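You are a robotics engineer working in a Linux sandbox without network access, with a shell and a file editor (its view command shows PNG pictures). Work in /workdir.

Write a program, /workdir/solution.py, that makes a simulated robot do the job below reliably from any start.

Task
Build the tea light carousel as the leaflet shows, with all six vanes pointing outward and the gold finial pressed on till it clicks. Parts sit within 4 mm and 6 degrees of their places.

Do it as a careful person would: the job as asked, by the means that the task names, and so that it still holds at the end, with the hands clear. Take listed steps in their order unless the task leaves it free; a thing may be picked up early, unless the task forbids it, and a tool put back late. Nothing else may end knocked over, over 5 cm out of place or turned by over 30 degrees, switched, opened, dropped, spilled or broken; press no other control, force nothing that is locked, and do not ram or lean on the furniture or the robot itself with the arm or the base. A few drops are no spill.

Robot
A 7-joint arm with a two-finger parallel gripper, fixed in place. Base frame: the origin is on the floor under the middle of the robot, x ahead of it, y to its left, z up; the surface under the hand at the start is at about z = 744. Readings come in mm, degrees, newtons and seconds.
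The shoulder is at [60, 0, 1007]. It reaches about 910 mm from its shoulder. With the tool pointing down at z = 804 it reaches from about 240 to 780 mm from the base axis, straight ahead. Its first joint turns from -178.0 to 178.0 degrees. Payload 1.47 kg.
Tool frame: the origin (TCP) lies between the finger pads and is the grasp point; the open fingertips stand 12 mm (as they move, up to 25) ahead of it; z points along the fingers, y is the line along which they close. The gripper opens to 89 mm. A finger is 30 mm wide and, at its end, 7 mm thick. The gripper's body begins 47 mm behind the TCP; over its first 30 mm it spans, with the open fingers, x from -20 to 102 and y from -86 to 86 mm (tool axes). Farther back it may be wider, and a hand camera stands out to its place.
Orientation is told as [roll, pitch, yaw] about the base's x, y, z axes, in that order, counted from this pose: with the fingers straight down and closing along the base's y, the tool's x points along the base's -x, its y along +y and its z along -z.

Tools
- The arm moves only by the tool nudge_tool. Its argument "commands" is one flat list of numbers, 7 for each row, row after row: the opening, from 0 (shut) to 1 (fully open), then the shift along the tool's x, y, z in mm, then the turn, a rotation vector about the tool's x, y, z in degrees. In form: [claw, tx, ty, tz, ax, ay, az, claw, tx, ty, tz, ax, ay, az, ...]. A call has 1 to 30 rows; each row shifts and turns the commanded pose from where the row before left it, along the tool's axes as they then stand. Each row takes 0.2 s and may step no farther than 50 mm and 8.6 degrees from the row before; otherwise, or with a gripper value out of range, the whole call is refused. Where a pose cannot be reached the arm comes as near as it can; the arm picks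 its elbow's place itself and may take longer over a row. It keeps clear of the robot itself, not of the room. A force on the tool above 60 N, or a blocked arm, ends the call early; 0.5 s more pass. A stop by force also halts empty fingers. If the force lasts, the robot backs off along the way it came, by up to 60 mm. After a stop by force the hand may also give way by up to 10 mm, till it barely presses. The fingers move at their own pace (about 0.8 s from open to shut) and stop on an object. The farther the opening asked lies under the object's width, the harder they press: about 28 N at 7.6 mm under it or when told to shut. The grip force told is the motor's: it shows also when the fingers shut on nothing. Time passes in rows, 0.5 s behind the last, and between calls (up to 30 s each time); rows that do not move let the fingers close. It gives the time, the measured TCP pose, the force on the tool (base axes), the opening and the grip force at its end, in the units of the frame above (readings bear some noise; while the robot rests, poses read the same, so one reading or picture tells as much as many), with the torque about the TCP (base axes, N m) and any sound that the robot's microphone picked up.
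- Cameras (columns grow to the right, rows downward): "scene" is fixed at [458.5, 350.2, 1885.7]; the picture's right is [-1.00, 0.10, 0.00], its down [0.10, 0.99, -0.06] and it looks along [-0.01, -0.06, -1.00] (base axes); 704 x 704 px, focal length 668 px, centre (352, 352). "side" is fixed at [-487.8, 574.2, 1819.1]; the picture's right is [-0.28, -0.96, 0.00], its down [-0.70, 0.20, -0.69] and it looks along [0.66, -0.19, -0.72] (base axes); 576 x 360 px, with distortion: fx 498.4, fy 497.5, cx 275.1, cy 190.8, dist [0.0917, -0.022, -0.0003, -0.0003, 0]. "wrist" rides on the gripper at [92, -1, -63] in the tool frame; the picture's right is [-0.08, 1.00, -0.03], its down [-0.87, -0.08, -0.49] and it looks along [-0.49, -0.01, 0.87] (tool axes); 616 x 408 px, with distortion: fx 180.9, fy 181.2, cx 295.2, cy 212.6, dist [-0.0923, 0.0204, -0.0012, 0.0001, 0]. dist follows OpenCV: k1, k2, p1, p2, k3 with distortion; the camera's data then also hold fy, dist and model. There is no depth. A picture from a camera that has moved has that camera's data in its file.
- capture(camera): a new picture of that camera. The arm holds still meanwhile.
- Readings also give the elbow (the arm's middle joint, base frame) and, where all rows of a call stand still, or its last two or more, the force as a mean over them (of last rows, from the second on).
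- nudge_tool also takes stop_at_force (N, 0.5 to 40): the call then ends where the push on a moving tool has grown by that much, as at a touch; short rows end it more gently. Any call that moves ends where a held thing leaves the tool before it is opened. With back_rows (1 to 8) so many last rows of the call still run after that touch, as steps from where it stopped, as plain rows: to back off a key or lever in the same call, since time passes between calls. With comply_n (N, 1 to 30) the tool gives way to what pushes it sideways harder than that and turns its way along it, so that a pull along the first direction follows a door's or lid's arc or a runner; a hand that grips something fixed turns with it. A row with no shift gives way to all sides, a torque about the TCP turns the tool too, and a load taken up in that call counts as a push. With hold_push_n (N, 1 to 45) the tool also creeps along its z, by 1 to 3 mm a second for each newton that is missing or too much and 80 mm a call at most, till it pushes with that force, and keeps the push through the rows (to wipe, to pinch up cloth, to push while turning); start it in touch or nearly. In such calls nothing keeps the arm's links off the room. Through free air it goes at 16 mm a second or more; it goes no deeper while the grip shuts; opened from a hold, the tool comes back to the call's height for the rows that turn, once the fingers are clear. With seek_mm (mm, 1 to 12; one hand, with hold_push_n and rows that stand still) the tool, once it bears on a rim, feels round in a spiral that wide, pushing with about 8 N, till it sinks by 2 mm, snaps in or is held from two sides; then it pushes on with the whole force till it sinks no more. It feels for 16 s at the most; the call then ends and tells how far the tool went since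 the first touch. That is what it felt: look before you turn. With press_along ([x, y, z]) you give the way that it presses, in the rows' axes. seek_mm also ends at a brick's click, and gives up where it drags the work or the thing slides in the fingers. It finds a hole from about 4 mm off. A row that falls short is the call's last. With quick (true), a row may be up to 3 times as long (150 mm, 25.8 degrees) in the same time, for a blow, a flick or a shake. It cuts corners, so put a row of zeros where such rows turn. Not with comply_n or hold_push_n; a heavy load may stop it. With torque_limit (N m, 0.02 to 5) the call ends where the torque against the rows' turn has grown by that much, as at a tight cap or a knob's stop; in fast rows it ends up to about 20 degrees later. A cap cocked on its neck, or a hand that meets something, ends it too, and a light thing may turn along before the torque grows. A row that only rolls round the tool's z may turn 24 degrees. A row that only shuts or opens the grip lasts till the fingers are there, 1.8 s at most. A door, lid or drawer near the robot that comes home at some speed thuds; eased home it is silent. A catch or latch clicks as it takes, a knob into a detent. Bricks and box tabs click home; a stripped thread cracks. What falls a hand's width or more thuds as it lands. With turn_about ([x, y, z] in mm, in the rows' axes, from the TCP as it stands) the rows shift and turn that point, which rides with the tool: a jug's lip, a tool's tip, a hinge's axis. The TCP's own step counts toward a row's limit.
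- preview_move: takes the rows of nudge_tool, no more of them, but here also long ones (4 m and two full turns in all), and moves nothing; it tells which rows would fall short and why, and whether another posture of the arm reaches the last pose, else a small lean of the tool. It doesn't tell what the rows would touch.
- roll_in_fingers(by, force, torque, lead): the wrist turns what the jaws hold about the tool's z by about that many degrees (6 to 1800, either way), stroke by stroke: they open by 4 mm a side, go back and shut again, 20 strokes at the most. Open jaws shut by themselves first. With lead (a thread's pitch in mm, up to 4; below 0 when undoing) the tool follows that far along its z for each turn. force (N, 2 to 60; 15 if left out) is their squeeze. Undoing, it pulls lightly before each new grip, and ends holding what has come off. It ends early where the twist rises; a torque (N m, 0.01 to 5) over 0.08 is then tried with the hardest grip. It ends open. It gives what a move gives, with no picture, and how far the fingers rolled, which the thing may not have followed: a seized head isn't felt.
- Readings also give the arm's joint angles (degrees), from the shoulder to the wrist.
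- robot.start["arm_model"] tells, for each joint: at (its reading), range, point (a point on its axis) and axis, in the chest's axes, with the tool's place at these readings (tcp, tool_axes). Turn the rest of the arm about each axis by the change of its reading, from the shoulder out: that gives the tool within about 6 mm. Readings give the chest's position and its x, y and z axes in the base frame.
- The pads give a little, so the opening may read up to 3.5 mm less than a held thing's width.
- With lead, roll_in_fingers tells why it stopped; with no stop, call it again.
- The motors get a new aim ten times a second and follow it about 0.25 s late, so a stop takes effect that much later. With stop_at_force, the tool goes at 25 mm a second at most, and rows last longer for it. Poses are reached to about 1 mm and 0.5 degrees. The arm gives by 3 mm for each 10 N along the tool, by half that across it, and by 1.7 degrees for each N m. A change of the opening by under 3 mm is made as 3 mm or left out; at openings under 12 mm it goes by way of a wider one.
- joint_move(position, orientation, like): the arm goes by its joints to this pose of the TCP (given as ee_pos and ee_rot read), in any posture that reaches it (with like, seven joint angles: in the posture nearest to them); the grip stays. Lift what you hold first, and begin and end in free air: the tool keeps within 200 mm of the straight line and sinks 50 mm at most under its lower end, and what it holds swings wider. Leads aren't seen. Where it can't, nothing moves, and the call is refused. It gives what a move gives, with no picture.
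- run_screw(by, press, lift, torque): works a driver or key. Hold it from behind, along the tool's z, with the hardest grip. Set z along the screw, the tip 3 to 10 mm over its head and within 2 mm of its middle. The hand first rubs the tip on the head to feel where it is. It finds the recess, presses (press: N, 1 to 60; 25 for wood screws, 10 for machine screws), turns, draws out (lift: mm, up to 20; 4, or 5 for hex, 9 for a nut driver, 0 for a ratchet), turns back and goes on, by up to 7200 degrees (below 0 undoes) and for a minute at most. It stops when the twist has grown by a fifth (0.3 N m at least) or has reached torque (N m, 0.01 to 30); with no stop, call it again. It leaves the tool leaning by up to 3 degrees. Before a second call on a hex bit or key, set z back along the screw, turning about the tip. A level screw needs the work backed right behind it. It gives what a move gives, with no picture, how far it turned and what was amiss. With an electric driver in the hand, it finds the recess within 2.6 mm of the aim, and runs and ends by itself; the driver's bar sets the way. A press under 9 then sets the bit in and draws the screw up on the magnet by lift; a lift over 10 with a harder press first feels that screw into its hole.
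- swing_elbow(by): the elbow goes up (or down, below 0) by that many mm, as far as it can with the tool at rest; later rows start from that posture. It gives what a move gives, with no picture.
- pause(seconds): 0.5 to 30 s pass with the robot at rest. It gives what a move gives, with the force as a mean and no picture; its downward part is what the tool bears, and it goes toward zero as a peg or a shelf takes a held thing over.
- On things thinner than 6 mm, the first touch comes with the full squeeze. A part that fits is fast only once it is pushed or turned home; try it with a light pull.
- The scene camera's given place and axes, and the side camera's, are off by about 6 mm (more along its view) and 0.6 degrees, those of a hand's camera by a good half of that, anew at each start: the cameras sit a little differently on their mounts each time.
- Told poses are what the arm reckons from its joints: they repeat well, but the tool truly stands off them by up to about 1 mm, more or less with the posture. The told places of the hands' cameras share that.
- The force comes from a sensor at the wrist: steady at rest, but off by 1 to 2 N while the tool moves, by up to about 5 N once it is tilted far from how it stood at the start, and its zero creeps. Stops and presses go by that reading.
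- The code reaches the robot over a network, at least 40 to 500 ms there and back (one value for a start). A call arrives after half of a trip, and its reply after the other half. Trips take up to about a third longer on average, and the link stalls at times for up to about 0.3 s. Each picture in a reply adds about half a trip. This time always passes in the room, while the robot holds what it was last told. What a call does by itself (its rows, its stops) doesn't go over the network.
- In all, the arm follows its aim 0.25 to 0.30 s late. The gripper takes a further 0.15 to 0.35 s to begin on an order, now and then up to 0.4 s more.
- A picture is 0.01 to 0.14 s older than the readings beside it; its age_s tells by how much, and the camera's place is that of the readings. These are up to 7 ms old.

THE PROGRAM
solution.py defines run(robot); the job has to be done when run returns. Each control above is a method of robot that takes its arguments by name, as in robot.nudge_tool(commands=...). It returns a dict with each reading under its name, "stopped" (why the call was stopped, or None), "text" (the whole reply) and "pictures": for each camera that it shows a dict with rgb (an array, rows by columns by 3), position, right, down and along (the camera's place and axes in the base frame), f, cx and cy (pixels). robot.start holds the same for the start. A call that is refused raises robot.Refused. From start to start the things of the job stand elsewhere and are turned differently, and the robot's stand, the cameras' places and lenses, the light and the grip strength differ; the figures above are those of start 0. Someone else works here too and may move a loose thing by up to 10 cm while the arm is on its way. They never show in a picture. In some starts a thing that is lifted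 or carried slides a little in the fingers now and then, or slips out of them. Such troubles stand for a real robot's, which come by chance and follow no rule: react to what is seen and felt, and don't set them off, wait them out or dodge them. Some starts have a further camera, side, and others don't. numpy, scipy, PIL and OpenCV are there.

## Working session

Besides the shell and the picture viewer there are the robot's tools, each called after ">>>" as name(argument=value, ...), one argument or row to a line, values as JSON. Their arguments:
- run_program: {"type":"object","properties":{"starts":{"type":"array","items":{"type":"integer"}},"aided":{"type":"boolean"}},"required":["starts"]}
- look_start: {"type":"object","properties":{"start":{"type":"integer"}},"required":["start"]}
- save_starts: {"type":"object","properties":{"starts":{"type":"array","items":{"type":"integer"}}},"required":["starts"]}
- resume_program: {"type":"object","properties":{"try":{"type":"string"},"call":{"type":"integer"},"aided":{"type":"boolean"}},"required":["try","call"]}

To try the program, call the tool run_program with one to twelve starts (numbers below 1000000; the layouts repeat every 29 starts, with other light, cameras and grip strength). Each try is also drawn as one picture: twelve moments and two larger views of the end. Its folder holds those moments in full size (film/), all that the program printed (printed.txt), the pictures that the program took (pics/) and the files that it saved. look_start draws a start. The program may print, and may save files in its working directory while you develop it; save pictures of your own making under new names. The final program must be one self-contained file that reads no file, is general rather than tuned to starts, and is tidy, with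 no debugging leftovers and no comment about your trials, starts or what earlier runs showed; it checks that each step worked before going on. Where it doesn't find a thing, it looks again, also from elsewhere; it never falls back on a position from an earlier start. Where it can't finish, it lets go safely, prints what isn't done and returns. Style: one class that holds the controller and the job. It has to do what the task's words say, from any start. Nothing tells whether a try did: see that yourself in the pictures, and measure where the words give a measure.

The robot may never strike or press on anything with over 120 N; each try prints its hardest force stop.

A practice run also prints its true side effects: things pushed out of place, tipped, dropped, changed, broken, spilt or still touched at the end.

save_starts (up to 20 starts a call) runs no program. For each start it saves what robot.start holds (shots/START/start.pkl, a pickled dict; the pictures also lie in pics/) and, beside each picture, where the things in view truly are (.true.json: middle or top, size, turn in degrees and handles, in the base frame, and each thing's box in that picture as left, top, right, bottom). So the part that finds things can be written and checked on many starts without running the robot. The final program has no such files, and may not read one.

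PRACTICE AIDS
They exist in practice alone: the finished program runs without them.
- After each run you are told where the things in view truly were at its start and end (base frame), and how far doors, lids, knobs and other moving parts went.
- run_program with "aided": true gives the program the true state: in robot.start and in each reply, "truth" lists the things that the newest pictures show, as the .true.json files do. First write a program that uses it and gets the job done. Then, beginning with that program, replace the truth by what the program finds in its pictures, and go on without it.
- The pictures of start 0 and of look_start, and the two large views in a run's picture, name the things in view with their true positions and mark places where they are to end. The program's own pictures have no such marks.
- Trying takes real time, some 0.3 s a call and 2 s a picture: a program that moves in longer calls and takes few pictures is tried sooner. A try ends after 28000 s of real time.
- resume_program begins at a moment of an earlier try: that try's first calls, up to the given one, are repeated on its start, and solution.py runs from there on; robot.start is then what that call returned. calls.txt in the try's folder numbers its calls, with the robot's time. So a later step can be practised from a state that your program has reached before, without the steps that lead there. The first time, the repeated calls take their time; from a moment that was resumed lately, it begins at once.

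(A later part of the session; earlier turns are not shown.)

```bash
cd /workdir; cat dev/job1.py
```

```text
def above(pose, height):
    """A tool pose drawn back as nearly upward as its pads can slide off a thing."""
    return pose.shifted(height * unit(UP - pose.R[2, 1] * pose.R[:, 1]))


def beside(pose, ahead, across):
    """A tool pose shifted on its level, toward its camera and along the way its fingers close."""
    side = unit(pose.R[:, 1] * [1, 1, 0])
    return pose.shifted(ahead * np.cross(UP, side) + across * side)


def apart(a, b):
    """Distance and angle between two poses."""
    return np.linalg.norm(a.p - b.p), np.linalg.norm(turn_of(a.R.T @ b.R))


def between(a, b, shift, angle=8.0):
    """Poses on the straight way from a to b, at most so far apart; the last one is b."""
    distance, swing = np.linalg.norm(b.p - a.p), turn_of(a.R.T @ b.R)
    count = int(np.ceil(max(1, distance / shift, np.linalg.norm(swing) / angle)))
    return [Pose(a.p + (b.p - a.p) * k / count, a.R @ turn(swing * k / count)) for k in range(1, count + 1)]


class Carousel:
    """The controller and the job."""

    def __init__(self, robot):
        self.robot, self.arm = robot, Arm(robot.start)
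        self.note(robot.start)
        self.aim, self.opening = self.tool, FULL_OPENING
        self.camera = self.tool.inv() @ View(robot.start["pictures"]["wrist"]).pose
        self.mounts = {"wrist": Pose(), "scene": Pose()}
        self.scale, self.level = 0.97, 744.0
        self.kinds = make_kinds(self.scale)
        self.things, self.table = [], None
        self.held = self.in_hand = self.grasp = self.hold = None
        self.calibrated = self.clicked = False
        self.mirages, self.failures, self.chance = [], 0, np.random.default_rng(0)

    # ---- Moving ----

    def note(self, reply):
        R = Rotation.from_euler("xyz", reply["ee_rot"], degrees=True).as_matrix() @ FINGERS_DOWN
        self.reply, self.tool = reply, Pose(reply["ee_pos"], R)
        self.joints, self.width = np.array(reply["joint angles"], float), reply["gripper_width"]
        if re.search(r"heard:.*(snap|click)", reply["text"]):
            self.clicked |= any(finial.bearer or finial is self.held for finial in self.all("finial"))

    def follow(self, path, **options):
        """Takes the tool through poses, a row for each. Tells whether it got to the last."""
        for first in range(0, len(path), 30):
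            rows = []
            for pose in path[first:first + 30]:
                step = self.aim.inv() @ pose
                rows += [np.clip(self.opening / FULL_OPENING, 0, 1), *step.p, *turn_of(step.R)]
                self.aim = pose
            self.note(self.robot.nudge_tool(commands=[float(v) for v in rows], **options))
            distance, angle = apart(self.aim, self.tool)
            if self.reply["stopped"] or distance > 6 or angle > 3:
                self.aim = self.tool
                return False
        return True

    def rest(self, rows=2):
        self.follow([self.aim] * rows)

    def glide(self, *waypoints, pace=45.0, exactly=True):
        """Moves through free air and comes to rest."""
        if all(max(apart(self.aim, waypoint)) < 0.05 for waypoint in waypoints):
            return
        path = [self.aim]
        for waypoint in waypoints:
            path += between(path[-1], waypoint, pace)
        arrived, stopped = self.follow(path[1:] + path[-1:] * 2), self.reply["stopped"]
        self.check_hold()
        if stopped or exactly and not arrived:
            raise Trouble(f"the arm did not get through ({stopped or 'out of reach'})")
        self.aim = self.aim.twisted(0.4 * np.r_[self.tool.p - self.aim.p, turn_of(self.tool.R @ self.aim.R.T)])

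    def feel(self, *legs, force=4.0):
        """Moves along (pose, mm per row) legs until the tool touches. Tells whether the way was free."""
        path = [self.aim]
        for pose, pace in legs:
            path += between(path[-1], pose, pace)
        free = self.follow(path[1:], stop_at_force=force)
        self.check_hold()
        return free

    def set_fingers(self, opening):
        self.opening = opening
        self.rest(1)

    def check_hold(self):
        """Notices when the held part is gone. The grip also slackens briefly in a slide, so a doubt is read again."""
        for _ in range(3):
            if not self.held or self.reply["grip_force"] > 0.9 and self.width > 0.4 * self.grasp.width:
                return
            self.rest(3)
        lost, self.held = self.held, None
        self.things.remove(lost)
        raise Trouble(f"the {lost.name} left the fingers")

    def route(self, goal):
        """Three clear legs to a goal: up, across as low as can be, and down. From a tight spot it steps aside first."""
        (posture,), (awkward,) = self.arm.solve(goal.p, goal.R)

        def no_worse(leg):
            gap = self.least_gap(*leg[0])
            return self.is_clear(leg, min(gap - 0.5, 0.4 * gap, 5))

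        for aside in (0 * UP, *(50 * toward(np.arange(0, 360, 45)))) if np.isfinite(awkward) else ():
            step = [(self.aim, self.joints), *self.straight(self.aim, self.aim.shifted(aside))]
            for height in (0, 110, 150, 190, 230, 270, 310, 370, 440, 510) if no_worse(step) else ():
                up, down = self.rise(*step[-1], height), self.rise(goal, posture, height)
                across = self.sweep(up[-1][1], down[-1][1])
                if self.is_clear(across, 20) and no_worse(up) and no_worse(down):
                    return up, across, down
        raise Trouble("no clear way was found")

    def travel(self, goal):
        """Goes to a pose by a clear way. A load is carried gently, in rows."""
        up, across, down = self.route(goal)
        lead, rows = [pose for pose, _ in up], across[2::2]
        length = int(np.ceil(len(rows) / np.ceil(len(rows) / 15)))
        for first in range(0, len(rows), length):
            leg = rows[first:first + length]
            by_joints = length > 4 and not self.held
            self.glide(*lead, *[pose for pose, _ in leg if not by_joints], exactly=False)
            if not self.take_posture(*leg[-1]):
                self.glide(*[pose for pose, _ in (leg if by_joints else leg[-1:])])
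            lead = []
        self.glide(*[pose for pose, _ in down[-2:0:-1]], goal)

    def straight(self, start, end):
        """Tool poses and postures on a short straight way near the tool; none if it leaves the reach."""
        way = between(start, end, 12)
        postures, awkward = self.arm.solve([pose.p for pose in way], [pose.R for pose in way], self.joints)
        return list(zip(way, postures)) if np.isfinite(awkward[len(way) // 2:]).all() else []

    def take_posture(self, pose, posture):
        """Goes to a pose by the joints, unless the arm is there in about that posture. Tells whether it is there."""
        elbows = self.arm.forward([self.joints, posture])[0][:, 3]
        alike = np.linalg.norm(elbows[1] - elbows[0]) < 50 and np.abs(self.joints - posture)[3:].max() < 20
        if not (alike and max(apart(self.tool, pose)) < 4) and self.is_clear(self.sweep(self.joints, posture), 10):
            orientation = Rotation.from_matrix(pose.R @ FINGERS_DOWN).as_euler("xyz", degrees=True)
            with suppress(self.robot.Refused):
                self.note(self.robot.joint_move(position=pose.p.tolist(), orientation=orientation.tolist(), like=posture.tolist()))
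                self.aim = pose if max(apart(self.tool, pose)) < 4 and not self.reply["stopped"] else self.tool
                self.check_hold()
                if self.reply["stopped"]:
                    raise Trouble(f"the arm did not get through ({self.reply['stopped']})")
        return max(apart(self.tool, pose)) < 6

    def sweep(self, start, end):
        """An odd number of tool poses and postures while all joints turn evenly."""
        tips = self.arm.forward(np.linspace(start, end, 9))
        shift = np.linalg.norm(np.diff(tips[0][:, -1], axis=0), axis=1).max()
        angle = np.linalg.norm(turn_of(tips[2][1:] @ tips[2][:-1].transpose(0, 2, 1)), axis=1).max()
        postures = np.linspace(start, end, 2 * int(8 * max(shift / 42, angle / 7.5)) + 3)
        points, _, axes = self.arm.forward(postures)
        return [(Pose(p, R), q) for p, R, q in zip(points[:, -1], axes, postures)]

    def rise(self, pose, posture, height):
        """Tool poses and postures on the way up to a height over the table, drawn in where the reach ends."""
        lift = max(0, self.level + height - pose.p[2])
        tops = [pose.raised(by) for by in np.linspace(0, lift, 1 + int(np.ceil(lift / 40)))]
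        postures = self.arm.solve([top.p for top in tops], [top.R for top in tops], posture)[0]
        points, _, axes = self.arm.forward(postures)
        return list(zip([pose] + [Pose(p, R) for p, R in zip(points[1:, -1], axes[1:])], postures))

    # ---- Room ----

    def all(self, name):
        return [thing for thing in self.things if thing.name == name]

    def loose(self, name):
        return [thing for thing in self.all(name) if thing.bearer is None]

    def the(self, name):
        if not self.all(name):
            raise Trouble(f"the {name} was not found")
        return self.all(name)[0]

    @lru_cache(maxsize=None)
    def hand_points(self, opening):
        """Points on the gripper and its camera, each with a margin."""
        housing = self.camera([0, 0, -15])
        surface = skin(gripper_shape(opening).solids)
        bracket = np.linspace([30, 0, -125], housing, 9)
        margins = np.clip((tip_ahead(opening) - 20 - surface[:, 2]) / 15, 0, 2.5)
        return np.vstack([surface, bracket, housing]), np.r_[margins, np.full(9, 11), 25]

    def gaps(self, tool, posture, opening, ignore=None, laden=False):
        """How near the robot comes to the table and to each thing, up to 25 mm."""
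        points, margins = self.hand_points(round(opening))
        centres, radii = self.arm.balls(posture)
        points, margins = np.vstack([tool(points), centres]), np.r_[margins, radii]
        if laden and self.held:
            load = (tool @ self.in_hand)(self.held.kind.shape.edges[::5, 0])
            points, margins = np.vstack([points, load]), np.r_[margins, np.zeros(len(load))]
        heights = points[:, 2] - margins - self.level
        points, margins = points[heights < 290], margins[heights < 290]
        return np.array([min(heights.min(), 25)] + [thing.distance(points, margins, 25) for thing in self.things
                                                    if thing is not ignore and thing is not self.held])

    def least_gap(self, tool, posture):
        return self.gaps(tool, posture, max(self.width, self.opening), laden=True).min()

    def is_clear(self, leg, least):
        return all(self.least_gap(pose, posture) >= least for pose, posture in leg)

    def choose(self, options, ignore=None, lift=65.0, least=1.0, further=None):
        """The cost and index of the best of some (tool pose, opening, cost) options, by posture and free room.

        After failures the choice is varied."""
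        count = len(options)
        poses = [pose for pose, _, _ in options]
        poses += [above(pose, lift) for pose in poses]
        postures, awkward = self.arm.solve([pose.p for pose in poses], [pose.R for pose in poses])
        bounds = np.maximum(awkward[:count], awkward[count:]) + [cost for _, _, cost in options]
        bounds += max(self.failures - 1, 0) * 2 * self.chance.random(count)
        keep, scored = 40 if further else 1, []
        for index in np.argsort(bounds):
            if not np.isfinite(bounds[index]) or len(scored) >= keep and bounds[index] >= scored[keep - 1][0]:
                break
            gaps = self.gaps(poses[index], postures[index], options[index][1], ignore)
            if gaps.min() >= least and lift:
                gaps = np.minimum(gaps, self.gaps(poses[count + index], postures[count + index], options[index][1], ignore))
            if gaps.min() >= least:
                scored = sorted(scored + [(bounds[index] + (8 / gaps - 8 / 25).sum(), index)])
        if further:
            totals = ((cost + further(index), index) for cost, index in scored)
            scored = sorted(islice((total for total in totals if np.isfinite(total[0])), 25))
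        return scored[0] if scored else (np.inf, None)
```

```bash
cd /workdir; cat dev/job2.py
```

```text
    # ---- Seeing ----

    def look(self, camera="wrist"):
        view = View(self.robot.capture(camera=camera)["pictures"][camera])
        if camera == "wrist":
            self.tool = view.pose @ self.camera.inv()
        view = view.moved(view.pose @ self.mounts[camera])
        view.robot = [(gripper_shape(round(self.width)), self.tool)]
        return view

    def look_from_beside(self, pose):
        """A wrist picture from a clear place next to a tool pose, for a second line of sight."""
        options = [(beside(pose, ahead, across).raised(higher), self.opening, abs(ahead) / 40 + higher / 40)
                   for ahead, across in ((0, 60), (0, -60), (60, 0), (-60, 0)) for higher in (0, 30, 80)]
        index = self.choose(options, lift=0, least=20)[1]
        self.travel(pose if index is None else options[index][0])
        return self.look()

    def blockers(self, thing, but=()):
        """What may hide a thing."""
        return [(other.kind.shape, other.pose) for other in self.things if other not in (thing, self.held, *but)
                and np.linalg.norm(other.middle - thing.middle) < other.kind.shape.radius + thing.kind.shape.radius + 120]

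    def hidden_by_robot(self, view, posture):
        points, _, axes = self.arm.forward(posture)
        centres, radii = self.arm.balls(posture)
        gripper = Pose(points[0, -1], axes[0])([[0, 0, -50], self.camera.p])
        return view.balls_mask(np.vstack([centres, gripper]), np.r_[radii + 15, 95, 45])

    def parking_places(self):
        """Folded poses to either side, first the one that hides less of the table from the scene camera."""
        view = View(self.robot.start["pictures"]["scene"])
        table = view.table_mask()
        ahead = azimuth_of(view.on_level([np.argwhere(table).mean(0)[::-1]], self.level)[0] - self.arm.shoulder)
        places = []
        for azimuth in np.clip([ahead - 80, ahead + 80], -95, 95):
            pose = Pose(self.arm.shoulder + 265 * toward(azimuth) + 80 * UP, hand(azimuth, 20))
            posture = self.arm.solve(pose.p, pose.R)[0][0]
            places.append(((table & self.hidden_by_robot(view, posture)).sum(), pose))
        return [pose for _, pose in sorted(places, key=lambda scored: scored[0])]

    def viewpoint(self, point, distance, azimuth, lean):
        """A clear pose, near the one asked for, from which the wrist camera looks at a point."""
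        options = []
        for turned, leaned, farther in product((0, -20, 20, -45, 45), (0, -12, 12), (0, 40, 90, 150)):
            R = hand(azimuth + turned, lean + leaned)
            pose = Pose(point - R @ self.camera([0, 0, distance + farther]), R)
            options.append((pose, self.opening, abs(turned) / 30 + abs(leaned) / 15 + farther / 50))
        index = self.choose(options, lift=0, least=25)[1]
        return None if index is None else options[index][0]

    def overviews(self):
        """Pictures of the table, each with the mask of what the robot hides, from one place after another."""
        for pose in self.parking_places():
            self.travel(pose)
            view = self.look("scene")
            rim = cv2.convexHull(cv2.findNonZero(view.table_mask().astype(np.uint8)))[:, 0]
            self.table = view.on_level(rim, self.level)[:, :2].astype(np.float32)
            yield view, self.hidden_by_robot(view, self.joints)
        sights = [(base.middle + 60 * toward(azimuth), 240, azimuth, 10)
                  for base in self.all("base") for azimuth in azimuth_of(base.pose.p) + np.array([-140, -40, 40, 140])]
        sights += [((self.arm.shoulder + radius * toward(azimuth)) * [1, 1, 0] + self.level * UP, 380, azimuth, -25)
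                   for azimuth, radius in product(range(-100, 101, 40), (380, 640))]
        for sight in sights:
            pose = self.viewpoint(*sight) if self.inside_table(sight[0]) > -50 else None
            if pose:
                self.travel(pose)
                view = self.look()
                yield view, view.gripper_mask(3)

    def inside_table(self, point):
        return cv2.pointPolygonTest(self.table, (float(point[0]), float(point[1])), True)

    def survey(self, wanted):
        """Finds what has moved or is not known yet; for the wanted kinds it looks all over the table."""
        for count, (view, hidden) in enumerate(self.overviews()):
            if count == 0 and self.all("base"):
                self.track_base(view)
                self.things = [thing for thing in self.things if thing.bearer or thing is self.held
                               or thing.name == "base" or not view.share(thing.kind, thing.pose, hidden) < 0.45]
            self.read_table(view, hidden)
            if all(len(self.all(name)) == self.kinds[name].count for name in (wanted if count else self.kinds)):
                break

    def track_base(self, view):
        base = self.the("base")
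        score, pose = view.slide(base.kind, base.pose, view.paints["red"], 130)
        if score > 0.3 and apart(pose, base.pose)[0] > 8:
            base.move_to(view.best_turn(base.kind, pose, ()))
            base.seen_close = False

    def unexplained(self, view, kind, but=None):
        """The mask of a picture without the known things that could be taken for one of a kind."""
        free = np.ones(view.size[::-1], bool)
        for thing in self.things:
            solids, grow = thing.kind.shape.solids, 2
            if thing.name in ("base", "turntable", "hub", "rack", "block") and thing.kind.paint != kind.paint:
                solids, grow = [solid for solid in solids if {solid.paint, kind.paint} <= {"gold", "wood"}], 1
            if thing is not but:
                free &= ~view.covered_by(solids, thing.pose, grow)
        return free

    def read_table(self, view, hidden):
        """Adds the missing things that a picture shows."""
        table = view.table_mask()
        for kind in self.kinds.values():
            paint = view.paints[kind.paint] * ~hidden * (True if kind.name in ("leaflet", "spindle") else table)
            while len(self.all(kind.name)) < kind.count:
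                pose = self.likeliest(view, kind, paint * self.unexplained(view, kind), hidden)
                if not pose:
                    break
                reaches = (5, 4, 3, 2, 1.5) if kind.name == "leaflet" else (2, 1.5, 1)
                self.things.append(Thing(kind, fit([view], kind.shape, pose, [3, 3, 0.01, 0.01, 0.01, 3], reaches=reaches).pose))

    def likeliest(self, view, kind, likeness, hidden):
        """The likeliest pose for a kind of thing, if there is one; after failures less will do."""
        scored = []
        for score, pose in view.search(kind, likeness, self.level):
            if kind.name == "vane" and pose.R[2, 2] > 0.99:
                score += 0.15 if self.over_rack(pose) else -1
            if kind.signs and pose.R[2, 2] < 0.5 and not (self.failures and kind.name == self.next_part()):
                continue
            if score > (0.45 if self.failures < 3 else 0.28) and not (kind.name == "spindle" and pose.R[2, 2] > 0.9):
                scored.append((score - 0.1 * (abs(pose.R[2, 2] - kind.rests[0].R[2, 2]) > 0.5), pose))
        for block in self.all("block") if kind.name == "spindle" else ():
            if view.slide(kind, block.pose @ kind.rests[0], likeness, 3)[0] > 0.2:
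                scored.append((2, block.pose @ kind.rests[0]))
        if self.calibrated and kind.name == self.next_part():
            seats = [self.seat_pose(kind.name, slot) for slot in self.free_slots(kind.name)]
            scored += [(0.5, seat) for seat in seats if view.share(kind, seat, hidden) > 0.65]
        scored = [(score - 0.5 * self.mirages_at(kind, pose), pose) for score, pose in scored if self.mirages_at(kind, pose) < 2]
        return best(scored)[1] if scored else None

    def mirages_at(self, kind, pose):
        """How often a close look has found no such thing there."""
        return sum(name == kind.name and np.linalg.norm(middle - pose(kind.shape.middle)) < 15 for name, middle in self.mirages)

    def miss(self, thing):
        self.mirages.append((thing.name, thing.middle))
        if not thing.bearer and thing.name != "base":
            self.things.remove(thing)
        raise Trouble(f"a {thing.name} is not where it was seen")

    def over_rack(self, pose):
        return any((np.abs(rack.pose.inv()(pose.p)[:2]) < [150, 14]).all() for rack in self.all("rack"))

    def sight_base(self, view, guess):
        """The base's pose from one picture alone: first by its red patch, then by all its edges."""
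        kind, blockers = self.kinds["base"], self.blockers(self.the("base"))
        disc = Shape(kind.shape.solids[:1], creases=False)
        pose = view.slide(kind, guess, view.paints["red"], 50)[1]
        pose = fit([view.painted("red")], disc, pose, [9, 9, 9, 0.3, 0.3, 0.01], blockers, reaches=(12, 9, 7, 5, 3, 2)).pose
        pose = view.best_turn(kind, pose, blockers)
        starts = [pose.shifted(share * (pose.p - view.at) + drop * view.R[:, 1]) for share in (-0.03, -0.015, 0, 0.015)
                  for drop in (-2, 0)]
        return max((fit([view], kind.shape, start, [9, 9, 9, 3, 3, 3], blockers) for start in starts),
                   key=lambda result: result.support)

    def calibrate(self):
        """Looks at the base from all round, for the wrist camera's mount, the kit's size and the table's height."""
        base, sights = self.the("base"), []
        outward = azimuth_of(base.pose.p - self.arm.shoulder)
        for turned, lean, distance in ((-135, 20, 220), (-75, -10, 330), (-25, 20, 210), (0, -25, 240), (50, 0, 360),
                                       (90, 25, 220), (140, -5, 230)):
            pose = self.viewpoint(base.middle, distance, outward + turned, lean)
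            if pose:
                self.travel(pose)
                view = self.look()
                sight = self.sight_base(view, base.pose)
                if sight.support > 0.4:
                    sights.append((view.pose, sight))
        if len(sights) < 4:
            raise Trouble("the base was not seen well enough")
        first = sights[0][1].pose

        def unpack(x):
            return Pose(x[:3], turn(x[3:6])), Pose(first.p + x[6:9], rz(azimuth_of(first.R[:, 0]) + x[9])), 1 + x[10] / 100

        def miss(expected, sight):
            quarters = np.round(azimuth_of((expected.R.T @ sight.pose.R)[:, 0]) / 90)
            twist = np.r_[expected.p - sight.pose.p, turn_of(expected.R @ rz(90 * quarters) @ sight.pose.R.T)]
            spread = sight.covariance + np.diag([0.3, 0.3, 0.3, 0.08, 0.08, 0.08]) ** 2
            return np.linalg.solve(np.linalg.cholesky(spread), twist)

        def misses(x):
            mount, pose, growth = unpack(x)
            out = [x[:6] / [4, 4, 5, 0.4, 0.4, 0.4]]
            for camera, sight in sights:
                seen = (camera @ mount).inv() @ pose
                out.append(miss(camera @ Pose(seen.p / growth, seen.R), sight))
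            return np.concatenate(out)

        result = least_squares(misses, least_squares(misses, np.zeros(11)).x, loss="cauchy", f_scale=2.5)
        if (np.abs(result.fun[6:]).reshape(-1, 6).max(1) < 5).sum() < 4:
            raise Trouble("the sights of the base do not agree")
        self.mounts["wrist"], pose, growth = unpack(result.x)
        self.scale *= growth
        self.kinds = make_kinds(self.scale)
        for thing in self.things:
            thing.kind = self.kinds[thing.name]
            if thing is not base:
                thing.move_to(thing.pose.shifted(pose.p - base.pose.p))
        base.move_to(pose)
        base.seen_close, self.level = True, pose.p[2]
        self.travel(self.parking_places()[0])
        view = self.look("scene")
        seen = view.slide(base.kind, pose, view.paints["red"], 40)[1]
        seen = fit([view], base.kind.shape, seen, [20, 20, 20, 0.01, 0.01, 1], self.blockers(base)).pose
        self.mounts["scene"] = self.mounts["scene"] @ view.pose.inv() @ pose @ seen.inv() @ view.pose

    def ways_to_lie(self, thing, rests, turns):
        """For each of some ways in which a loose part may lie at its place: poses, turned by some angles."""
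        heading = azimuth_of(thing.pose.R[:, 2 if thing.name in ROUND else 0])
        floor = self.level + BASE_TOP * self.scale * (self.off_base(thing) < 0)
        for rest in rests:
            if rest.p[2] < 25 or rest in thing.kind.slants or thing.name == "vane" and self.over_rack(thing.pose):
                yield [Pose([*thing.middle[:2], floor], rz(heading + turned)) @ thing.kind.centred(rest)
                       for turned in (turns if abs(rest.R[2, 2]) < 0.9999 else [0])]

    def sunk(self, points):
        """How deep points lie in the table or in the base."""
        base = self.the("base")
        return max(self.level - points[:, 2].min(), -base.kind.shape.solids[0].distance(base.pose.inv()(points)).min())

    def which_way_up(self, kind, pose, views):
        """A part's pose, turned over if its wick or holes do not show, or if its peg shows on the other side."""
        def wood_at_peg(pose):
            stem, peg, blade = kind.shape.solids
            masks = [view.covered_by([peg], pose, 0) & ~view.covered_by([stem, blade], pose, 1) for view in views]
            return sum((view.paints["wood"][mask & ~view.gripper_mask(2)] - 0.25).sum() for view, mask in zip(views, masks))

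        if kind.name == "vane":
            turned = pose @ Pose(R=rx(180))
            return turned if wood_at_peg(turned) > wood_at_peg(pose) + 12 and self.sunk(turned(kind.shape.corners)) < 6 else pose
        if not kind.signs:
            return pose
        toward_eye, away = sorted((pose, pose @ resting(2 * kind.shape.middle[2], roll=180)), key=lambda each: -each.inv()(views[-1].at)[2])
        votes = [view.is_plain(kind.signs, toward_eye) for view in views if unit(toward_eye.inv()(view.at))[2] > 0.35]
        return toward_eye if False in votes else away if True in votes else pose

    def recognise(self, thing, views, reach=30):
        """Finds a thing in close pictures, near where it was seen. Tells whether it is there.

        With two pictures it is also found where it lies or leans on something."""
        kind, blockers = thing.kind, self.blockers(thing)
        likeness = {view: np.where(self.unexplained(view, kind, thing) & ~view.gripper_mask(1),
                                   view.paints[kind.paint], np.float32(0.3)) for view in views}

        def judged(pose, spread):
            if thing.name in ROUND and kind.period:
                pose = views[-1].best_turn(kind, fit(views, kind.shape, pose, spread, blockers).pose, blockers)
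            result = fit(views, kind.shape, pose, spread, blockers, reaches=(4, 3, 2, 1.5, 1, 1))
            colour = np.mean([view.slide(kind, result.pose, likeness[view], 0)[0] for view in views])
            sunk = np.clip(self.sunk(result.pose(kind.shape.corners)) - 4, 0, 10) if loose else 0
            return result.support + 0.3 * colour - 0.15 * (spread is LEANING) - 0.03 * sunk, result.pose

        def triangulated(pose):
            other, face = views[-2].slide(kind, pose, likeness[views[-2]], 40)[1], np.vstack(kind.face(pose)).mean(0)
            rays = np.stack([unit(views[-1].at - pose(face)), unit(other(face) - views[-2].at)], 1)
            return pose.shifted(np.clip(np.linalg.pinv(rays)[0] @ (other.p - pose.p), -25, 90) * rays[:, 0])

        def slid(poses):
            return best(views[-1].slide(kind, pose, likeness[views[-1]], reach) for pose in poses)[1]

        loose = thing.name in STEPS and not thing.bearer
        scored = [judged(thing.pose, spread) for spread in (SLIDING, LEANING)[:len(views)]]
        scored.append(judged(slid([thing.pose]), SLIDING))
        if loose and not (thing.name in ROUND and abs(thing.pose.R[2, 2]) > 0.999):
            scored += [judged(slid(poses), SLIDING) for poses in self.ways_to_lie(thing, kind.rests, range(-12, 13, 3))]
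        if loose and len(views) > 1 and best(scored)[0] < 0.8:
            for rests, spread in ((kind.rests, SLIDING), (kind.slants, LEANING)):
                for pose in map(slid, self.ways_to_lie(thing, rests, range(0, 360, 6))):
                    scored += [judged(pose, spread), judged(triangulated(pose), LEANING)]
            for roll in (0, 180) if thing.name == "vane" else (0,):
                scored.append(judged(best(scored)[1] @ Pose(R=rx(roll)), LEANING))
        score, pose = best(scored)
        self.score = score
        if score > 0.38:
            thing.move_to(self.which_way_up(kind, pose, views) if loose and len(views) > 1 else pose)
            thing.seen_close = True
        return score > 0.38

    def check_neighbours(self, thing, view):
        """Looks whether the things round one are still in their places, and makes those more exact."""
        for other in self.things:
            near = np.linalg.norm(other.middle - thing.middle) < other.kind.shape.radius + 110
            if not near or other.bearer or other is thing or other.name == "leaflet":
                continue
            if view.shows(other.pose(other.kind.shape.corners)).mean() < 0.7:
                continue
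            gone = view.share(other.kind, other.pose, view.gripper_mask(3)) < 0.1 and not self.mirages_at(other.kind, other.pose)
            if gone and not any(shape.hides(pose.inv()([other.middle]), pose.inv()(view.at), 8)[0] for shape, pose in self.blockers(other)):
                self.miss(other)
            if not other.seen_close:
                self.recognise(other, [view], reach=12)

    def look_at_hold(self):
        """Takes a picture and updates how the held part sits in the fingers.

        The part counts as slid when a new pose suits this picture better and the hold's first picture worse."""
        view, shape = self.look(), self.held.kind.shape
        self.held.move_to(self.tool @ self.in_hand)
        now = view.behind(self.blockers(self.held)).within(self.tool)
        first, pose = self.hold = self.hold or (now, self.in_hand)
        result = fit([first, now], shape, self.in_hand, [0.3, 0.8, 0.3, 0.8, 0.5, 0.8], prior=pose)
        shown, unhindered = (len(shape.seen_edges(pose, now, blockers)) for blockers in (now.robot, now.robot[:1]))
        if first is not now and shown > min(0.85 * unhindered, 50):
            ray = unit((pose(shape.middle) - now.at) * [1, 0, 1])
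            across, spread = ry(90) @ ray, np.diag([0, 0.5, 0, 1, 6, 1])
            spread[:3, 0], spread[:3, 2] = 4 * across, 0.6 * ray
            starts = [Pose(slid * across, ry(tipped)) @ result.pose for slid in (-6, -3, 0, 3, 6) for tipped in (-6, 0, 6)]
            fits = [fit([now], shape, start, spread, prior=pose, reaches=(4, 3, 2, 1.5, 1, 1)) for start in starts]
            for slid in range(6, 49, 6) if self.held.name == "spindle" else ():
                spread[:3, :3], spread[4, 4] = pose.R * [0.7, 0.7, 4], 0.7
                fits.append(fit([now], shape, result.pose @ Pose(-slid * UP), spread, reaches=(4, 3, 2, 1.5, 1, 1)))
            changes = [(each, min(sum(apart(each.pose, pose)), 12)) for each in fits]
            free, change = max(changes, key=lambda pair: pair[0].support - 0.006 * pair[1])
            gain = fit([first, now], shape, free.pose, [1] * 6, reaches=(1,)).supports - result.supports
            if gain[1] > 0.06 + 0.008 * change and gain[1] - gain[0] > 0.2:
                result, self.hold = free, (now, free.pose)
            self.gain = gain, result.supports[-1]
            if result.supports[-1] < 0.15:
                raise Trouble(f"the {self.held.name} sits badly in the fingers")
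        self.in_hand = result.pose
        return view.behind([(shape, self.tool @ self.in_hand)])

    def lookouts(self, bearer, over):
        """Clear poses to either side of a tool pose, from which the hand and its load hide the least of the bearer."""
        shape, blockers, camera = bearer.with_riders(), self.blockers(bearer, bearer.riders), self.hold[0]
        least = min(8, self.least_gap(over, self.joints) - 0.5)

        def clear(pose):
            way = self.straight(over, pose)
            return way and self.is_clear(way, least)

        def merit(pose):
            hand_and_load = [(gripper_shape(round(self.width)), pose), (self.held.kind.shape, pose @ self.in_hand)]
            seen = shape.seen_edges(bearer.pose, camera.moved(pose @ camera.pose), hand_and_load + blockers)
            return len(seen) * (120 + abs((pose.p - over.p) @ over.R[:, 1]) - (pose.p - over.p)[2])

        for side in (1, -1):
            poses = [beside(over, ahead, side * across).raised(higher)
                     for ahead, across, higher in product((-40, 0, 40), (0, 30, 60), (0, 25))]
            yield next(filter(clear, sorted(poses, key=merit, reverse=True)), over)

    def measure_bearer(self, bearer, views):
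        """Updates the pose of a built-in part that takes the next one; it has some play and may have spun."""
        kind, shape, blockers = bearer.kind, bearer.with_riders(), self.blockers(bearer, bearer.riders)
        tilt = 0.6 if bearer.bearer else 0.05

        def fitted(pose):
            height = self.seat_pose(bearer.name, 0).p[2] if bearer.bearer else self.level
            upright = Pose([*pose.p[:2], height], rz(azimuth_of(pose.R[:, 0])))
            return fit(views, shape, pose, [2, 2, 0.3, tilt, tilt, 3 if kind.period else 0.01], blockers, upright,
                       reaches=(4, 3, 2, 1.5, 1, 1))

        results = [fitted(bearer.pose)]
        if results[0].supports.max() < 0.5:
            results += [fitted(bearer.pose.shifted(4 * toward(azimuth))) for azimuth in range(0, 360, 60)]
        if kind.period and len(views) < 3:
            pose = max(results, key=lambda each: each.supports.sum()).pose
            results += [fitted(view.best_turn(kind, pose, blockers, shape if bearer.bearer else None)) for view in views]
        result = max(results, key=lambda each: each.supports.sum() + 0.05 * (each is results[0]))
        self.gain = result.supports
        if result.supports.max() < 0.3:
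            raise Trouble(f"the {bearer.name} is not where it was")
        bearer.move_to(result.pose)
```

```bash
cd /workdir; head -c 29000 dev/job3.py
```

```text
    # ---- Planning ----

    @cached_property
    def grasps_of_vanes(self):
        return vane_grasps(self.kinds["vane"].shape)

    def grasps(self, name, pose):
        return self.grasps_of_vanes if name == "vane" else round_grasps(name, self.scale, pose.R[2, 2])

    def seat_pose(self, name, slot):
        seat = STEPS[name]
        turned = Pose(R=rz(360 * slot / self.kinds[name].count))
        return self.the(seat.bearer).pose @ turned @ Pose(self.scale * np.array([seat.orbit, 0, seat.height]))

    def free_slots(self, name):
        return sorted(set(range(self.kinds[name].count)) - {thing.slot for thing in self.all(name)})

    @staticmethod
    def spins(name, grasp):
        """The grasp, turned about the part's axis in all the ways that come to the same."""
        return [grasp._replace(pose=Pose(R=rz(a)) @ grasp.pose) for a in range(0, 360, 15 if name in ROUND else 360)]

    def plan_placing(self, name, grasp, least=1.0):
        """The cost, slot and tool pose of the best way to seat a part held by that grasp.

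        Far slots go first, while there is room, and no peg of the turntable is left on the far side."""
        ways, options = [], []
        for slot, spun in product(self.free_slots(name), self.spins(name, grasp)):
            seat = self.seat_pose(name, slot)
            pose, outward = seat.raised(grasp.short) @ spun.pose, unit(seat.p - self.arm.shoulder)
            cost = -(seat.p - self.the(STEPS[name].bearer).pose.p) @ (outward * [1, 1, 0]) / 10
            if name == "turntable":
                cost = (wrap(azimuth_of((pose @ grasp.pose.inv()).R[:, 0]) - azimuth_of(outward) - 45, 90) / 12) ** 2
            ways.append((slot, pose))
            options.append((pose, grasp.width + RELEASE, cost))
        cost, index = self.choose(options, lift=STEPS[name].depth * self.scale + 40, least=least)
        return (cost, *ways[index]) if index is not None else (cost, None, None)

    def plan_picking(self, thing, for_seating=True):
        """The cost and the grasp of the best way to pick a thing up, so that it can also be seated if asked."""
        grasps = [grasp for grasp in self.grasps(thing.name, thing.pose) if grasp.firm or not for_seating]
        ways = [(number, spun) for number, grasp in enumerate(grasps) for spun in self.spins(thing.name, grasp)]
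        poses = [thing.pose @ grasp.pose for _, grasp in ways]
        costs = [grasp.cost + apart(pose, self.tool)[1] / 300 for pose, (_, grasp) in zip(poses, ways)]

        @lru_cache(maxsize=None)
        def placing(number):
            return self.plan_placing(thing.name, grasps[number])[0] if for_seating else 0

        cost, index = self.choose([(pose, grasp.opening, cost) for pose, (_, grasp), cost in zip(poses, ways, costs)],
                                  thing, further=lambda index: placing(ways[index][0]))
        return cost, None if index is None else ways[index][1]

    # ---- Handling ----

    def approach(self, thing, for_seating):
        """Brings the open fingers over a thing and looks at it from two places.

        Gives the grasp (None if there is none), whether it allows seating, and the pictures."""
        views = []
        while True:
            for direct in (True, False) if for_seating else (False,):
                grasp = self.plan_picking(thing, direct)[1]
                if grasp:
                    break
            if grasp:
                over, self.opening = above(thing.pose @ grasp.pose, 65), grasp.opening
                distance, angle = apart(over, self.tool)
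            if views and (not grasp or distance < 20 and angle < 8):
                return grasp, direct, views
            if len(views) > 2:
                self.travel(over)
                return grasp, direct, views
            if not grasp:
                over = self.viewpoint(thing.middle, 190, azimuth_of(thing.middle - self.arm.shoulder), -25)
                if not over:
                    raise Trouble(f"the {thing.name} cannot be reached")
            if not views:
                views.append(self.look_from_beside(over))
            self.travel(over)
            views.append(self.look())
            if not self.recognise(thing, views):
                self.miss(thing)
            self.check_neighbours(thing, views[-1])

    def grip(self, thing, grasp, views):
        """Comes down on a thing, looks once more and shuts the fingers on it."""
        self.glide(above(thing.pose @ grasp.pose, 65), above(thing.pose @ grasp.pose, 20), pace=15)
        views, tilt = views[-2:] + [self.look()], {"vane": 2.5, "spindle": 0.7}.get(thing.name, 0.1)
        result = fit(views, thing.kind.shape, thing.pose, [2, 2, 0.8, tilt, tilt, 2], self.blockers(thing))
        if result.supports[-1] < 0.2:
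            self.miss(thing)
        thing.move_to(result.pose)
        pose = thing.pose @ grasp.pose
        if not self.feel((above(pose, 16), 4), (above(pose, 4), 4), (pose, 1.5)):
            if apart(pose, self.tool)[0] > 3.5:
                raise Trouble(f"the fingers met something on their way to the {thing.name}")
        self.set_fingers(grasp.width - SQUEEZE if thing.name == "tea light" else 0)
        if not max(-7, -0.5 * grasp.width) < self.width - grasp.width < 3.5 or self.reply["grip_force"] < 1.2:
            self.set_fingers(grasp.opening)
            raise Trouble(f"the fingers missed the {thing.name}")

    def pick(self, thing, grasp, views):
        self.grip(thing, grasp, views)
        self.held, self.grasp, self.in_hand, self.hold = thing, grasp, self.tool.inv() @ thing.pose, None
        if thing.name == "vane" and 8 < self.width < 2.1 * STEM_HALF * self.scale:
            self.in_hand = squared(self.in_hand)
        self.look_at_hold()
        if thing.name == "spindle" and thing.pose.R[2, 2] > 0.9:
            self.feel((self.aim.shifted((SPINDLE_FOOT + 3) * thing.pose.R[:, 2]), 4), force=15)
        self.glide(self.aim.raised(45), pace=6)

    def let_go(self, opening, rise):
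        self.held = None
        self.set_fingers(opening)
        self.glide(above(self.aim, 15), above(self.aim, rise), pace=12)

    def carrying(self, target, like):
        """The tool pose that brings the held part to a target; a round part stays turned as in the pose like."""
        if self.held.name in ROUND:
            R = target.R.T @ like.R @ self.in_hand.R
            target = target @ Pose(R=rz(azimuth_of([R[0, 0] + R[1, 1], R[1, 0] - R[0, 1]])))
        return target @ self.in_hand.inv()

    def place(self):
        """Seats the held part and checks that it sits there."""
        thing, seat = self.held, STEPS[self.held.name]
        bearer, depth = self.the(seat.bearer), seat.depth * self.scale
        held_as = self.grasp._replace(pose=self.in_hand.inv(), short=self.grasp.short + 1)
        _, slot, planned = self.plan_placing(thing.name, held_as, least=0.1)
        if planned is None:
            raise Trouble(f"there is no room to seat the {thing.name} as it is held")

        def over(height, aside=(0, 0)):
            return beside(self.carrying(self.seat_pose(thing.name, slot) @ Pose(height * UP), planned), *aside)

        self.travel(over(depth + 40))
        for asides in SEARCH:
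            views = []
            for pose in list(self.lookouts(bearer, over(depth + 40))):
                self.glide(over(depth + 40), pose, pace=25)
                views.append(self.look_at_hold())
            self.measure_bearer(bearer, views)
            self.glide(over(depth + 40), pace=25)
            if not self.feel((over(depth + 7), 5), force=6):
                raise Trouble(f"the {thing.name} met something over its seat")
            self.measure_bearer(bearer, views + [self.look_at_hold()])
            if any(self.insert(partial(over, aside=aside), depth) for aside in asides):
                break
        else:
            raise Trouble(f"the {thing.name} did not go in")
        seated, left = over(0) @ self.in_hand, (self.tool.p - over(0).p)[2]
        self.let_go(self.grasp.width + RELEASE, depth + 40)
        self.check_seat(thing, seated, left)

    def insert(self, over, depth):
        """Lowers the held part by feel, slowly at the mouth and at the bottom. Tells whether it went in."""
        def left():
            return (self.tool.p - over(0).p)[2]

        end = self.grasp.short or -2
        legs = [(over(depth + 3), 2), (over(max(depth - 5, end)), 1.2)]
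        if depth > end + 15:
            legs.append((over(end + 6), 5))
        if not self.feel(*legs, (over(end), 1.5)) and end + 4.5 < left() < depth - 2:
            self.feel((over(end), 1.5), force=9)
        enough = 3 if self.held.name == "vane" else max(0.62 * depth, min(depth - 10, 25), self.grasp.short + 2)
        if left() < enough:
            return True
        self.glide(self.aim.raised(3), over(depth + 4), pace=8)
        return False

    def check_seat(self, thing, seated, left):
        """Looks whether a part that was let go so far above its seat now sits there; if not, it stays a loose one."""
        bearer = self.the(STEPS[thing.name].bearer)
        thing.move_to(seated.raised(max(left, 0)))
        views = [self.look(), self.look_from_beside(self.aim)]
        if bearer.name in ("turntable", "hub"):
            self.measure_bearer(bearer, views)
            seats = [self.seat_pose(thing.name, slot) for slot in self.free_slots(thing.name)]
            seated = min(seats, key=lambda seat: apart(seat, thing.pose)[0])
        fits = [fit(views, thing.kind.shape, seated.raised(height), [1.5, 1.5, 1.5, 4, 4, 4], self.blockers(thing))
                for height in np.arange(0, max(left, 0) + 4, 3)]
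        result = best((each.support - 0.01 * (each.pose.p - seated.p)[2], each) for each in fits)[1]
        thing.move_to(result.pose)
        self.report("  seat", result.support, (seated.inv() @ result.pose).p, turn_of(seated.R.T @ result.pose.R))
        if result.support > 0.3:
            self.count_as_built(thing)

    def slot_under(self, thing):
        """The free slot that a part is in line with, the seat's pose and the part's height over it."""
        for slot in self.free_slots(thing.name):
            seat = self.seat_pose(thing.name, slot)
            if thing.name in ROUND:
                seat = seat @ Pose(R=rz(azimuth_of(seat.R.T @ thing.pose.R[:, 0])))
            off, tilt = seat.inv()(thing.pose.p), apart(seat, thing.pose)[1]
            if np.hypot(*off[:2]) < 4 and off[2] > -4 and tilt < 12:
                return slot, seat, off[2] + 0.3 * tilt * (thing.name == "tea light")
        return None, None, np.inf

    def count_as_built(self, thing):
        """Counts a part as built in if it sits in a free slot. Tells whether it does."""
        slot, seat, height = self.slot_under(thing)
        if height < (0.75 * STEPS["finial"].depth if thing.name == "finial" else 3.4):
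            thing.move_to(seat)
            thing.bearer, thing.slot = self.the(STEPS[thing.name].bearer), slot
            thing.bearer.riders.append(thing)
        return thing.bearer is not None

    def push_home(self, thing, grasp, views):
        """Grips a part that sticks part way in its seat and pushes it down; a pull might take its bearer along."""
        seat = self.slot_under(thing)[1]
        self.grip(thing, grasp, views)
        self.feel((self.aim.raised((seat.p - thing.pose.p)[2] - 2), 1.2), force=10)
        self.let_go(grasp.width + RELEASE, 60)
        self.check_seat(thing, seat, (thing.pose.p - seat.p)[2])

    def room_around(self, thing, points):
        """How far points are from the table's edge and from all other things, up to 100 mm."""
        gaps = [other.distance(points, np.zeros(len(points)), 100) for other in self.things if other is not thing]
        return min(self.inside_table(points.mean(0)) - 20, *gaps)

    def free_spots(self):
        """Some roomy places on the table, in easy reach."""
        scored = []
        for azimuth, distance in product(range(-110, 111, 4), range(340, 601, 30)):
            spot = (self.arm.shoulder + distance * toward(azimuth)) * [1, 1, 0] + self.level * UP
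            room = self.room_around(self.held, spot[None])
            if room > 40:
                scored.append((abs(distance - 480) / 6 + np.linalg.norm(spot - self.tool.p) / 25 - room, spot))
        spots = []
        for _, spot in sorted(scored, key=lambda each: each[0]):
            if all(np.linalg.norm(spot - other) > 60 for other in spots):
                spots.append(spot)
        return spots[:6]

    @staticmethod
    def ways_to_put_down(kind):
        """How a part may be let go over the table and how it then lies; those that leave it upright come first.

        A part that the hand cannot turn far enough is let go aslant, so that it tips the rest of the way."""
        rests = [rest for rest in kind.rests if kind.grounded(rest).p[2] > rest.p[2] - 3]
        aslant = {"vane": product([0], (35, 42, 50, 58, 66, 72), [-30]), "spindle": product([0], (80, 70, 60, 50), [0])}
        ways = [(rest, rest) for rest in rests]
        for height, pitch, roll in product(range(0, 71, 14), (30, 54), [0]) if kind.signs else aslant.get(kind.name, ()):
            ways.append((kind.grounded(resting(0, pitch, roll)).raised(height), rests[0]))
        return sorted(ways, key=lambda way: -round(way[1].R[2, 2]))

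    def put_down(self):
        """Lays the held part on a free spot, turned so that it is easy to pick up again."""
        thing, kind, opening = self.held, self.held.kind, min(self.grasp.width + 34, FULL_OPENING)
        ways = self.ways_to_put_down(kind)
        outline = kind.centred(ways[-1][1])(kind.shape.edges[::7, 0])
        places = [Pose(spot, rz(yaw)) for spot in self.free_spots() for yaw in range(0, 360, 15)]
        places = [place for place in places if self.room_around(thing, place(outline)) > 15]

        def tool_poses(rest, grasp):
            upright = min(self.spins(thing.name, grasp), key=lambda spun: (rest @ spun.pose).R[2, 2])
            return [(place @ kind.centred(rest) @ upright.pose).raised(2) for place in places]

        for offered, rest in ways if places else ():
            easiest = min(self.grasps(thing.name, rest), key=lambda grasp: grasp.cost + 12 * tool_poses(rest, grasp)[0].R[2, 2])
            later, poses = tool_poses(rest, easiest), tool_poses(offered, self.grasp._replace(pose=self.in_hand.inv()))
            costs = self.arm.solve([pose.p for pose in later], [pose.R for pose in later])[1] + np.arange(len(later)) / 100
            index = self.choose([(pose, opening, cost) for pose, cost in zip(poses, costs)],
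                                further=lambda index: self.choose([(later[index], easiest.opening + 10, 0)])[0])[1]
            if index is not None:
                break
        else:
            raise Trouble(f"there is no room to put the {thing.name} down")
        self.travel(poses[index].raised(65))
        self.feel((poses[index].raised(8), 5), (poses[index].raised(-2), 1.5), force=3)
        thing.move_to(places[index] @ kind.centred(rest))
        self.let_go(opening, 65)

    def push_clear(self, thing):
        """Pushes a part that cannot be gripped where it lies into easier reach, with the shut fingertips."""
        points, ways, options = thing.pose(thing.kind.shape.edges[::3, 0]), [], []
        for heading in range(0, 360, 15):
            way, floor = toward(heading), max(points[:, 2].min(), self.level)
            rooms = [min(self.room_around(thing, points + by * way), 45) for by in (15, 30, 50, 70)]
            reach = np.hypot(*(thing.middle + 70 * way - self.arm.shoulder)[:2])
            cost = abs(reach - 480) / 8 - rooms[-1] / 4 - min(*rooms, 4)
            rear = ((points - thing.middle) @ way)[np.abs((points - thing.middle) @ toward(heading + 90)) < 15].min()
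            for turned, lean, back in product(range(0, 360, 45), (0, -15, -30, -45), (12, 25, 45)) if min(rooms) > -12 else ():
                tip = Pose([*(thing.middle + (rear - back) * way)[:2], floor + 4 - lean / 4], hand(heading + turned, lean))
                ways.append((60 + back) * way)
                options.append((tip @ Pose(-tip_ahead(0) * UP), 0, cost - lean / 15))

        def on_the_way(index):
            return max(self.choose([(options[index][0].shifted(share * ways[index]), 0, 0)], thing)[0] for share in (0.3, 0.65, 1))

        index = self.choose(options, further=on_the_way)[1] if options else None
        if index is None:
            raise Trouble(f"the {thing.name} cannot be reached")
        start, self.opening = options[index][0], 0
        self.travel(start.raised(65))
        if self.feel((start.raised(20), 5), (start, 2.5)):
            self.feel((start.shifted(ways[index]), 3), force=8)
        self.glide(self.aim.shifted(-8 * unit(ways[index])), self.aim.raised(65), pace=12, exactly=False)
        self.things.remove(thing)
        self.survey([thing.name])

    def press_finial(self):
        """Presses the finial's ball with the shut fingertips, harder and harder, until it clicks."""
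        finial = self.the("finial")
        ball = finial.pose([0, 0, (FINIAL_TOP - BALL_RADIUS) * self.scale])
        outward = azimuth_of(ball - self.arm.shoulder)
        options = []
        for turned, lean in product(range(0, 360, 15), (0, 8, -8)):
            pose = Pose(ball, hand(outward + turned, lean)) @ Pose(-(tip_ahead(0) + BALL_RADIUS * self.scale) * UP)
            options.append((pose, 0, abs(wrap(turned, 180)) / 20 + abs(lean) / 4 + apart(pose, self.tool)[1] / 200))
        index = self.choose(options, finial)[1]
        if index is None:
            raise Trouble("the finial cannot be reached")
        pose, self.opening = options[index][0], 0
        self.travel(pose.raised(35))
        if self.feel((pose.raised(5), 5), (pose.raised(-6), 1.2), force=3):
            raise Trouble("the finial is not on the hub")
        for force in (10, 18, 26, 34, 40, 45):
            if not self.clicked:
                self.follow([self.aim] * 6, hold_push_n=force, press_along=(-UP @ self.aim.R).tolist())
        self.follow([self.aim.raised(by) for by in (10, 20, 30, 45, 45, 45)])
        self.aim = self.tool
        if not self.clicked:
            raise Trouble("the finial did not click")

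    def turn_needed(self, name, point):
        """The least turn of a part's bearer that brings a free slot round toward a point."""
        axis = self.the(STEPS[name].bearer).pose.p
        return min((wrap(azimuth_of(point - axis) - azimuth_of(self.seat_pose(name, slot).p - axis))
                    for slot in self.free_slots(name)), key=abs)

    def turn_bearer(self, name, angle):
        """Turns the turntable by a tree or the hub by a vane, by 50 degrees at most."""
        bearer = self.the(STEPS[name].bearer)
        rider = min((thing for thing in bearer.riders if thing.name == name), key=self.reach_to)
        grasp, _, views = self.approach(rider, False)
        if not grasp:
            raise Trouble(f"the {bearer.name} cannot be turned")
        self.grip(rider, grasp, views)
        hold = bearer.pose.inv() @ self.aim
        self.follow([bearer.pose @ Pose(R=rz(a)) @ hold for a in np.linspace(0, np.clip(angle, -50, 50), 20)], stop_at_force=8)
        bearer.move_to(self.aim @ hold.inv())
        self.let_go(grasp.width + RELEASE, 65)

    # ---- The job ----

    def reach_to(self, thing):
        return np.linalg.norm(thing.middle - self.arm.shoulder)

    def off_base(self, thing):
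        base = self.the("base")
        return np.hypot(*(thing.middle - base.middle)[:2]) - base.kind.shape.radius

    def within_reach(self, name):
        """Whether a free slot can be reached with one of the usual grasps."""
        grasps = sorted((grasp for grasp in self.grasps(name, Pose()) if grasp.firm), key=lambda grasp: grasp.cost)
        return any(np.isfinite(self.plan_placing(name, grasp)[0]) for grasp in grasps[:20])

    def build_in(self, name):
        """Brings one part of that name nearer to its place. One on or next to the carousel goes first."""
        if self.held:
            return self.place() if self.grasp.firm else self.put_down()
        if len(self.all(name)) < self.kinds[name].count and self.failures < 2 or not self.loose(name):
            raise Trouble(f"a {name} was not found")
        loose = sorted(self.loose(name), key=lambda thing: (min(self.off_base(thing), 70), self.reach_to(thing)))
        astray = self.off_base(loose[0]) < 0
        can_turn = name in ("tree", "vane") and len(loose) < len(self.all(name))
        if can_turn and not astray and not self.within_reach(name):
            return self.turn_bearer(name, self.turn_needed(name, self.arm.shoulder))
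        thing = loose[0 if astray else max(self.failures - 1, 0) % len(loose)]
        grasp, direct, views = self.approach(thing, True)
        if self.count_as_built(thing):
            return None
        if not grasp:
            under_vanes = can_turn and name == "vane" and self.off_base(thing) < 60
            angle = self.turn_needed(name, thing.pose.p) if under_vanes else 0
            return self.turn_bearer(name, angle) if abs(angle) > 12 else self.push_clear(thing)
        if name != "tea light" and self.slot_under(thing)[2] < STEPS[name].depth * self.scale - 2:
            return self.push_home(thing, grasp, views)
        self.pick(thing, grasp, views)
        return self.place() if direct else self.put_down()

    def next_part(self):
        return next(filter(self.free_slots, STEPS), None)

    def next_step(self):
        """The words for the first step that is not done, and its action."""
        if not self.calibrated:
            return "finding the base", self.prepare
        if not self.free_slots("finial") and not self.clicked:
            return "pressing the finial on", self.press_finial
        name = self.next_part()
        return name and (f"{name} ({len(self.free_slots(name))} to go)", partial(self.build_in, name))

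    def prepare(self):
        self.things = []
        self.survey(("leaflet", "base", "block", "spindle"))
        self.calibrate()
        self.calibrated, self.things = True, self.all("base")
        self.survey(self.kinds)

    def recover(self):
        """Draws the hand back, puts down what it holds and looks at the table afresh."""
        with suppress(Trouble):
            self.feel((above(self.aim, 50), 5), force=12)
        if self.held:
            with suppress(Trouble):
                self.put_down()
        if self.calibrated and not self.held:
            with suppress(Trouble):
                self.survey([self.next_part() or "base"])

    def withdraw(self):
        """Lowers what is still held till it touches, lets go and parks the arm."""
        if self.held:
            with suppress(Trouble):
                self.feel((self.aim.raised(self.level - self.aim.p[2]), 3), force=3)
                self.let_go(self.grasp.opening, 65)
        for pose in self.parking_places():
            with suppress(Trouble):
                return self.travel(pose)

    def run(self):
        tries, failures = Counter(), Counter()
        while step := self.next_step():
            words, action = step
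            tries[words] += 1
            self.failures = failures[words]
            if tries[words] > TRIES:
                print(f"Not done: {words} and the steps after it.")
                break
            try:
                action()
            except Trouble as trouble:
                print(f"{words}: {trouble}.")
                self.failures = failures[words] = failures[words] + 1
                self.recover()
        self.withdraw()
```

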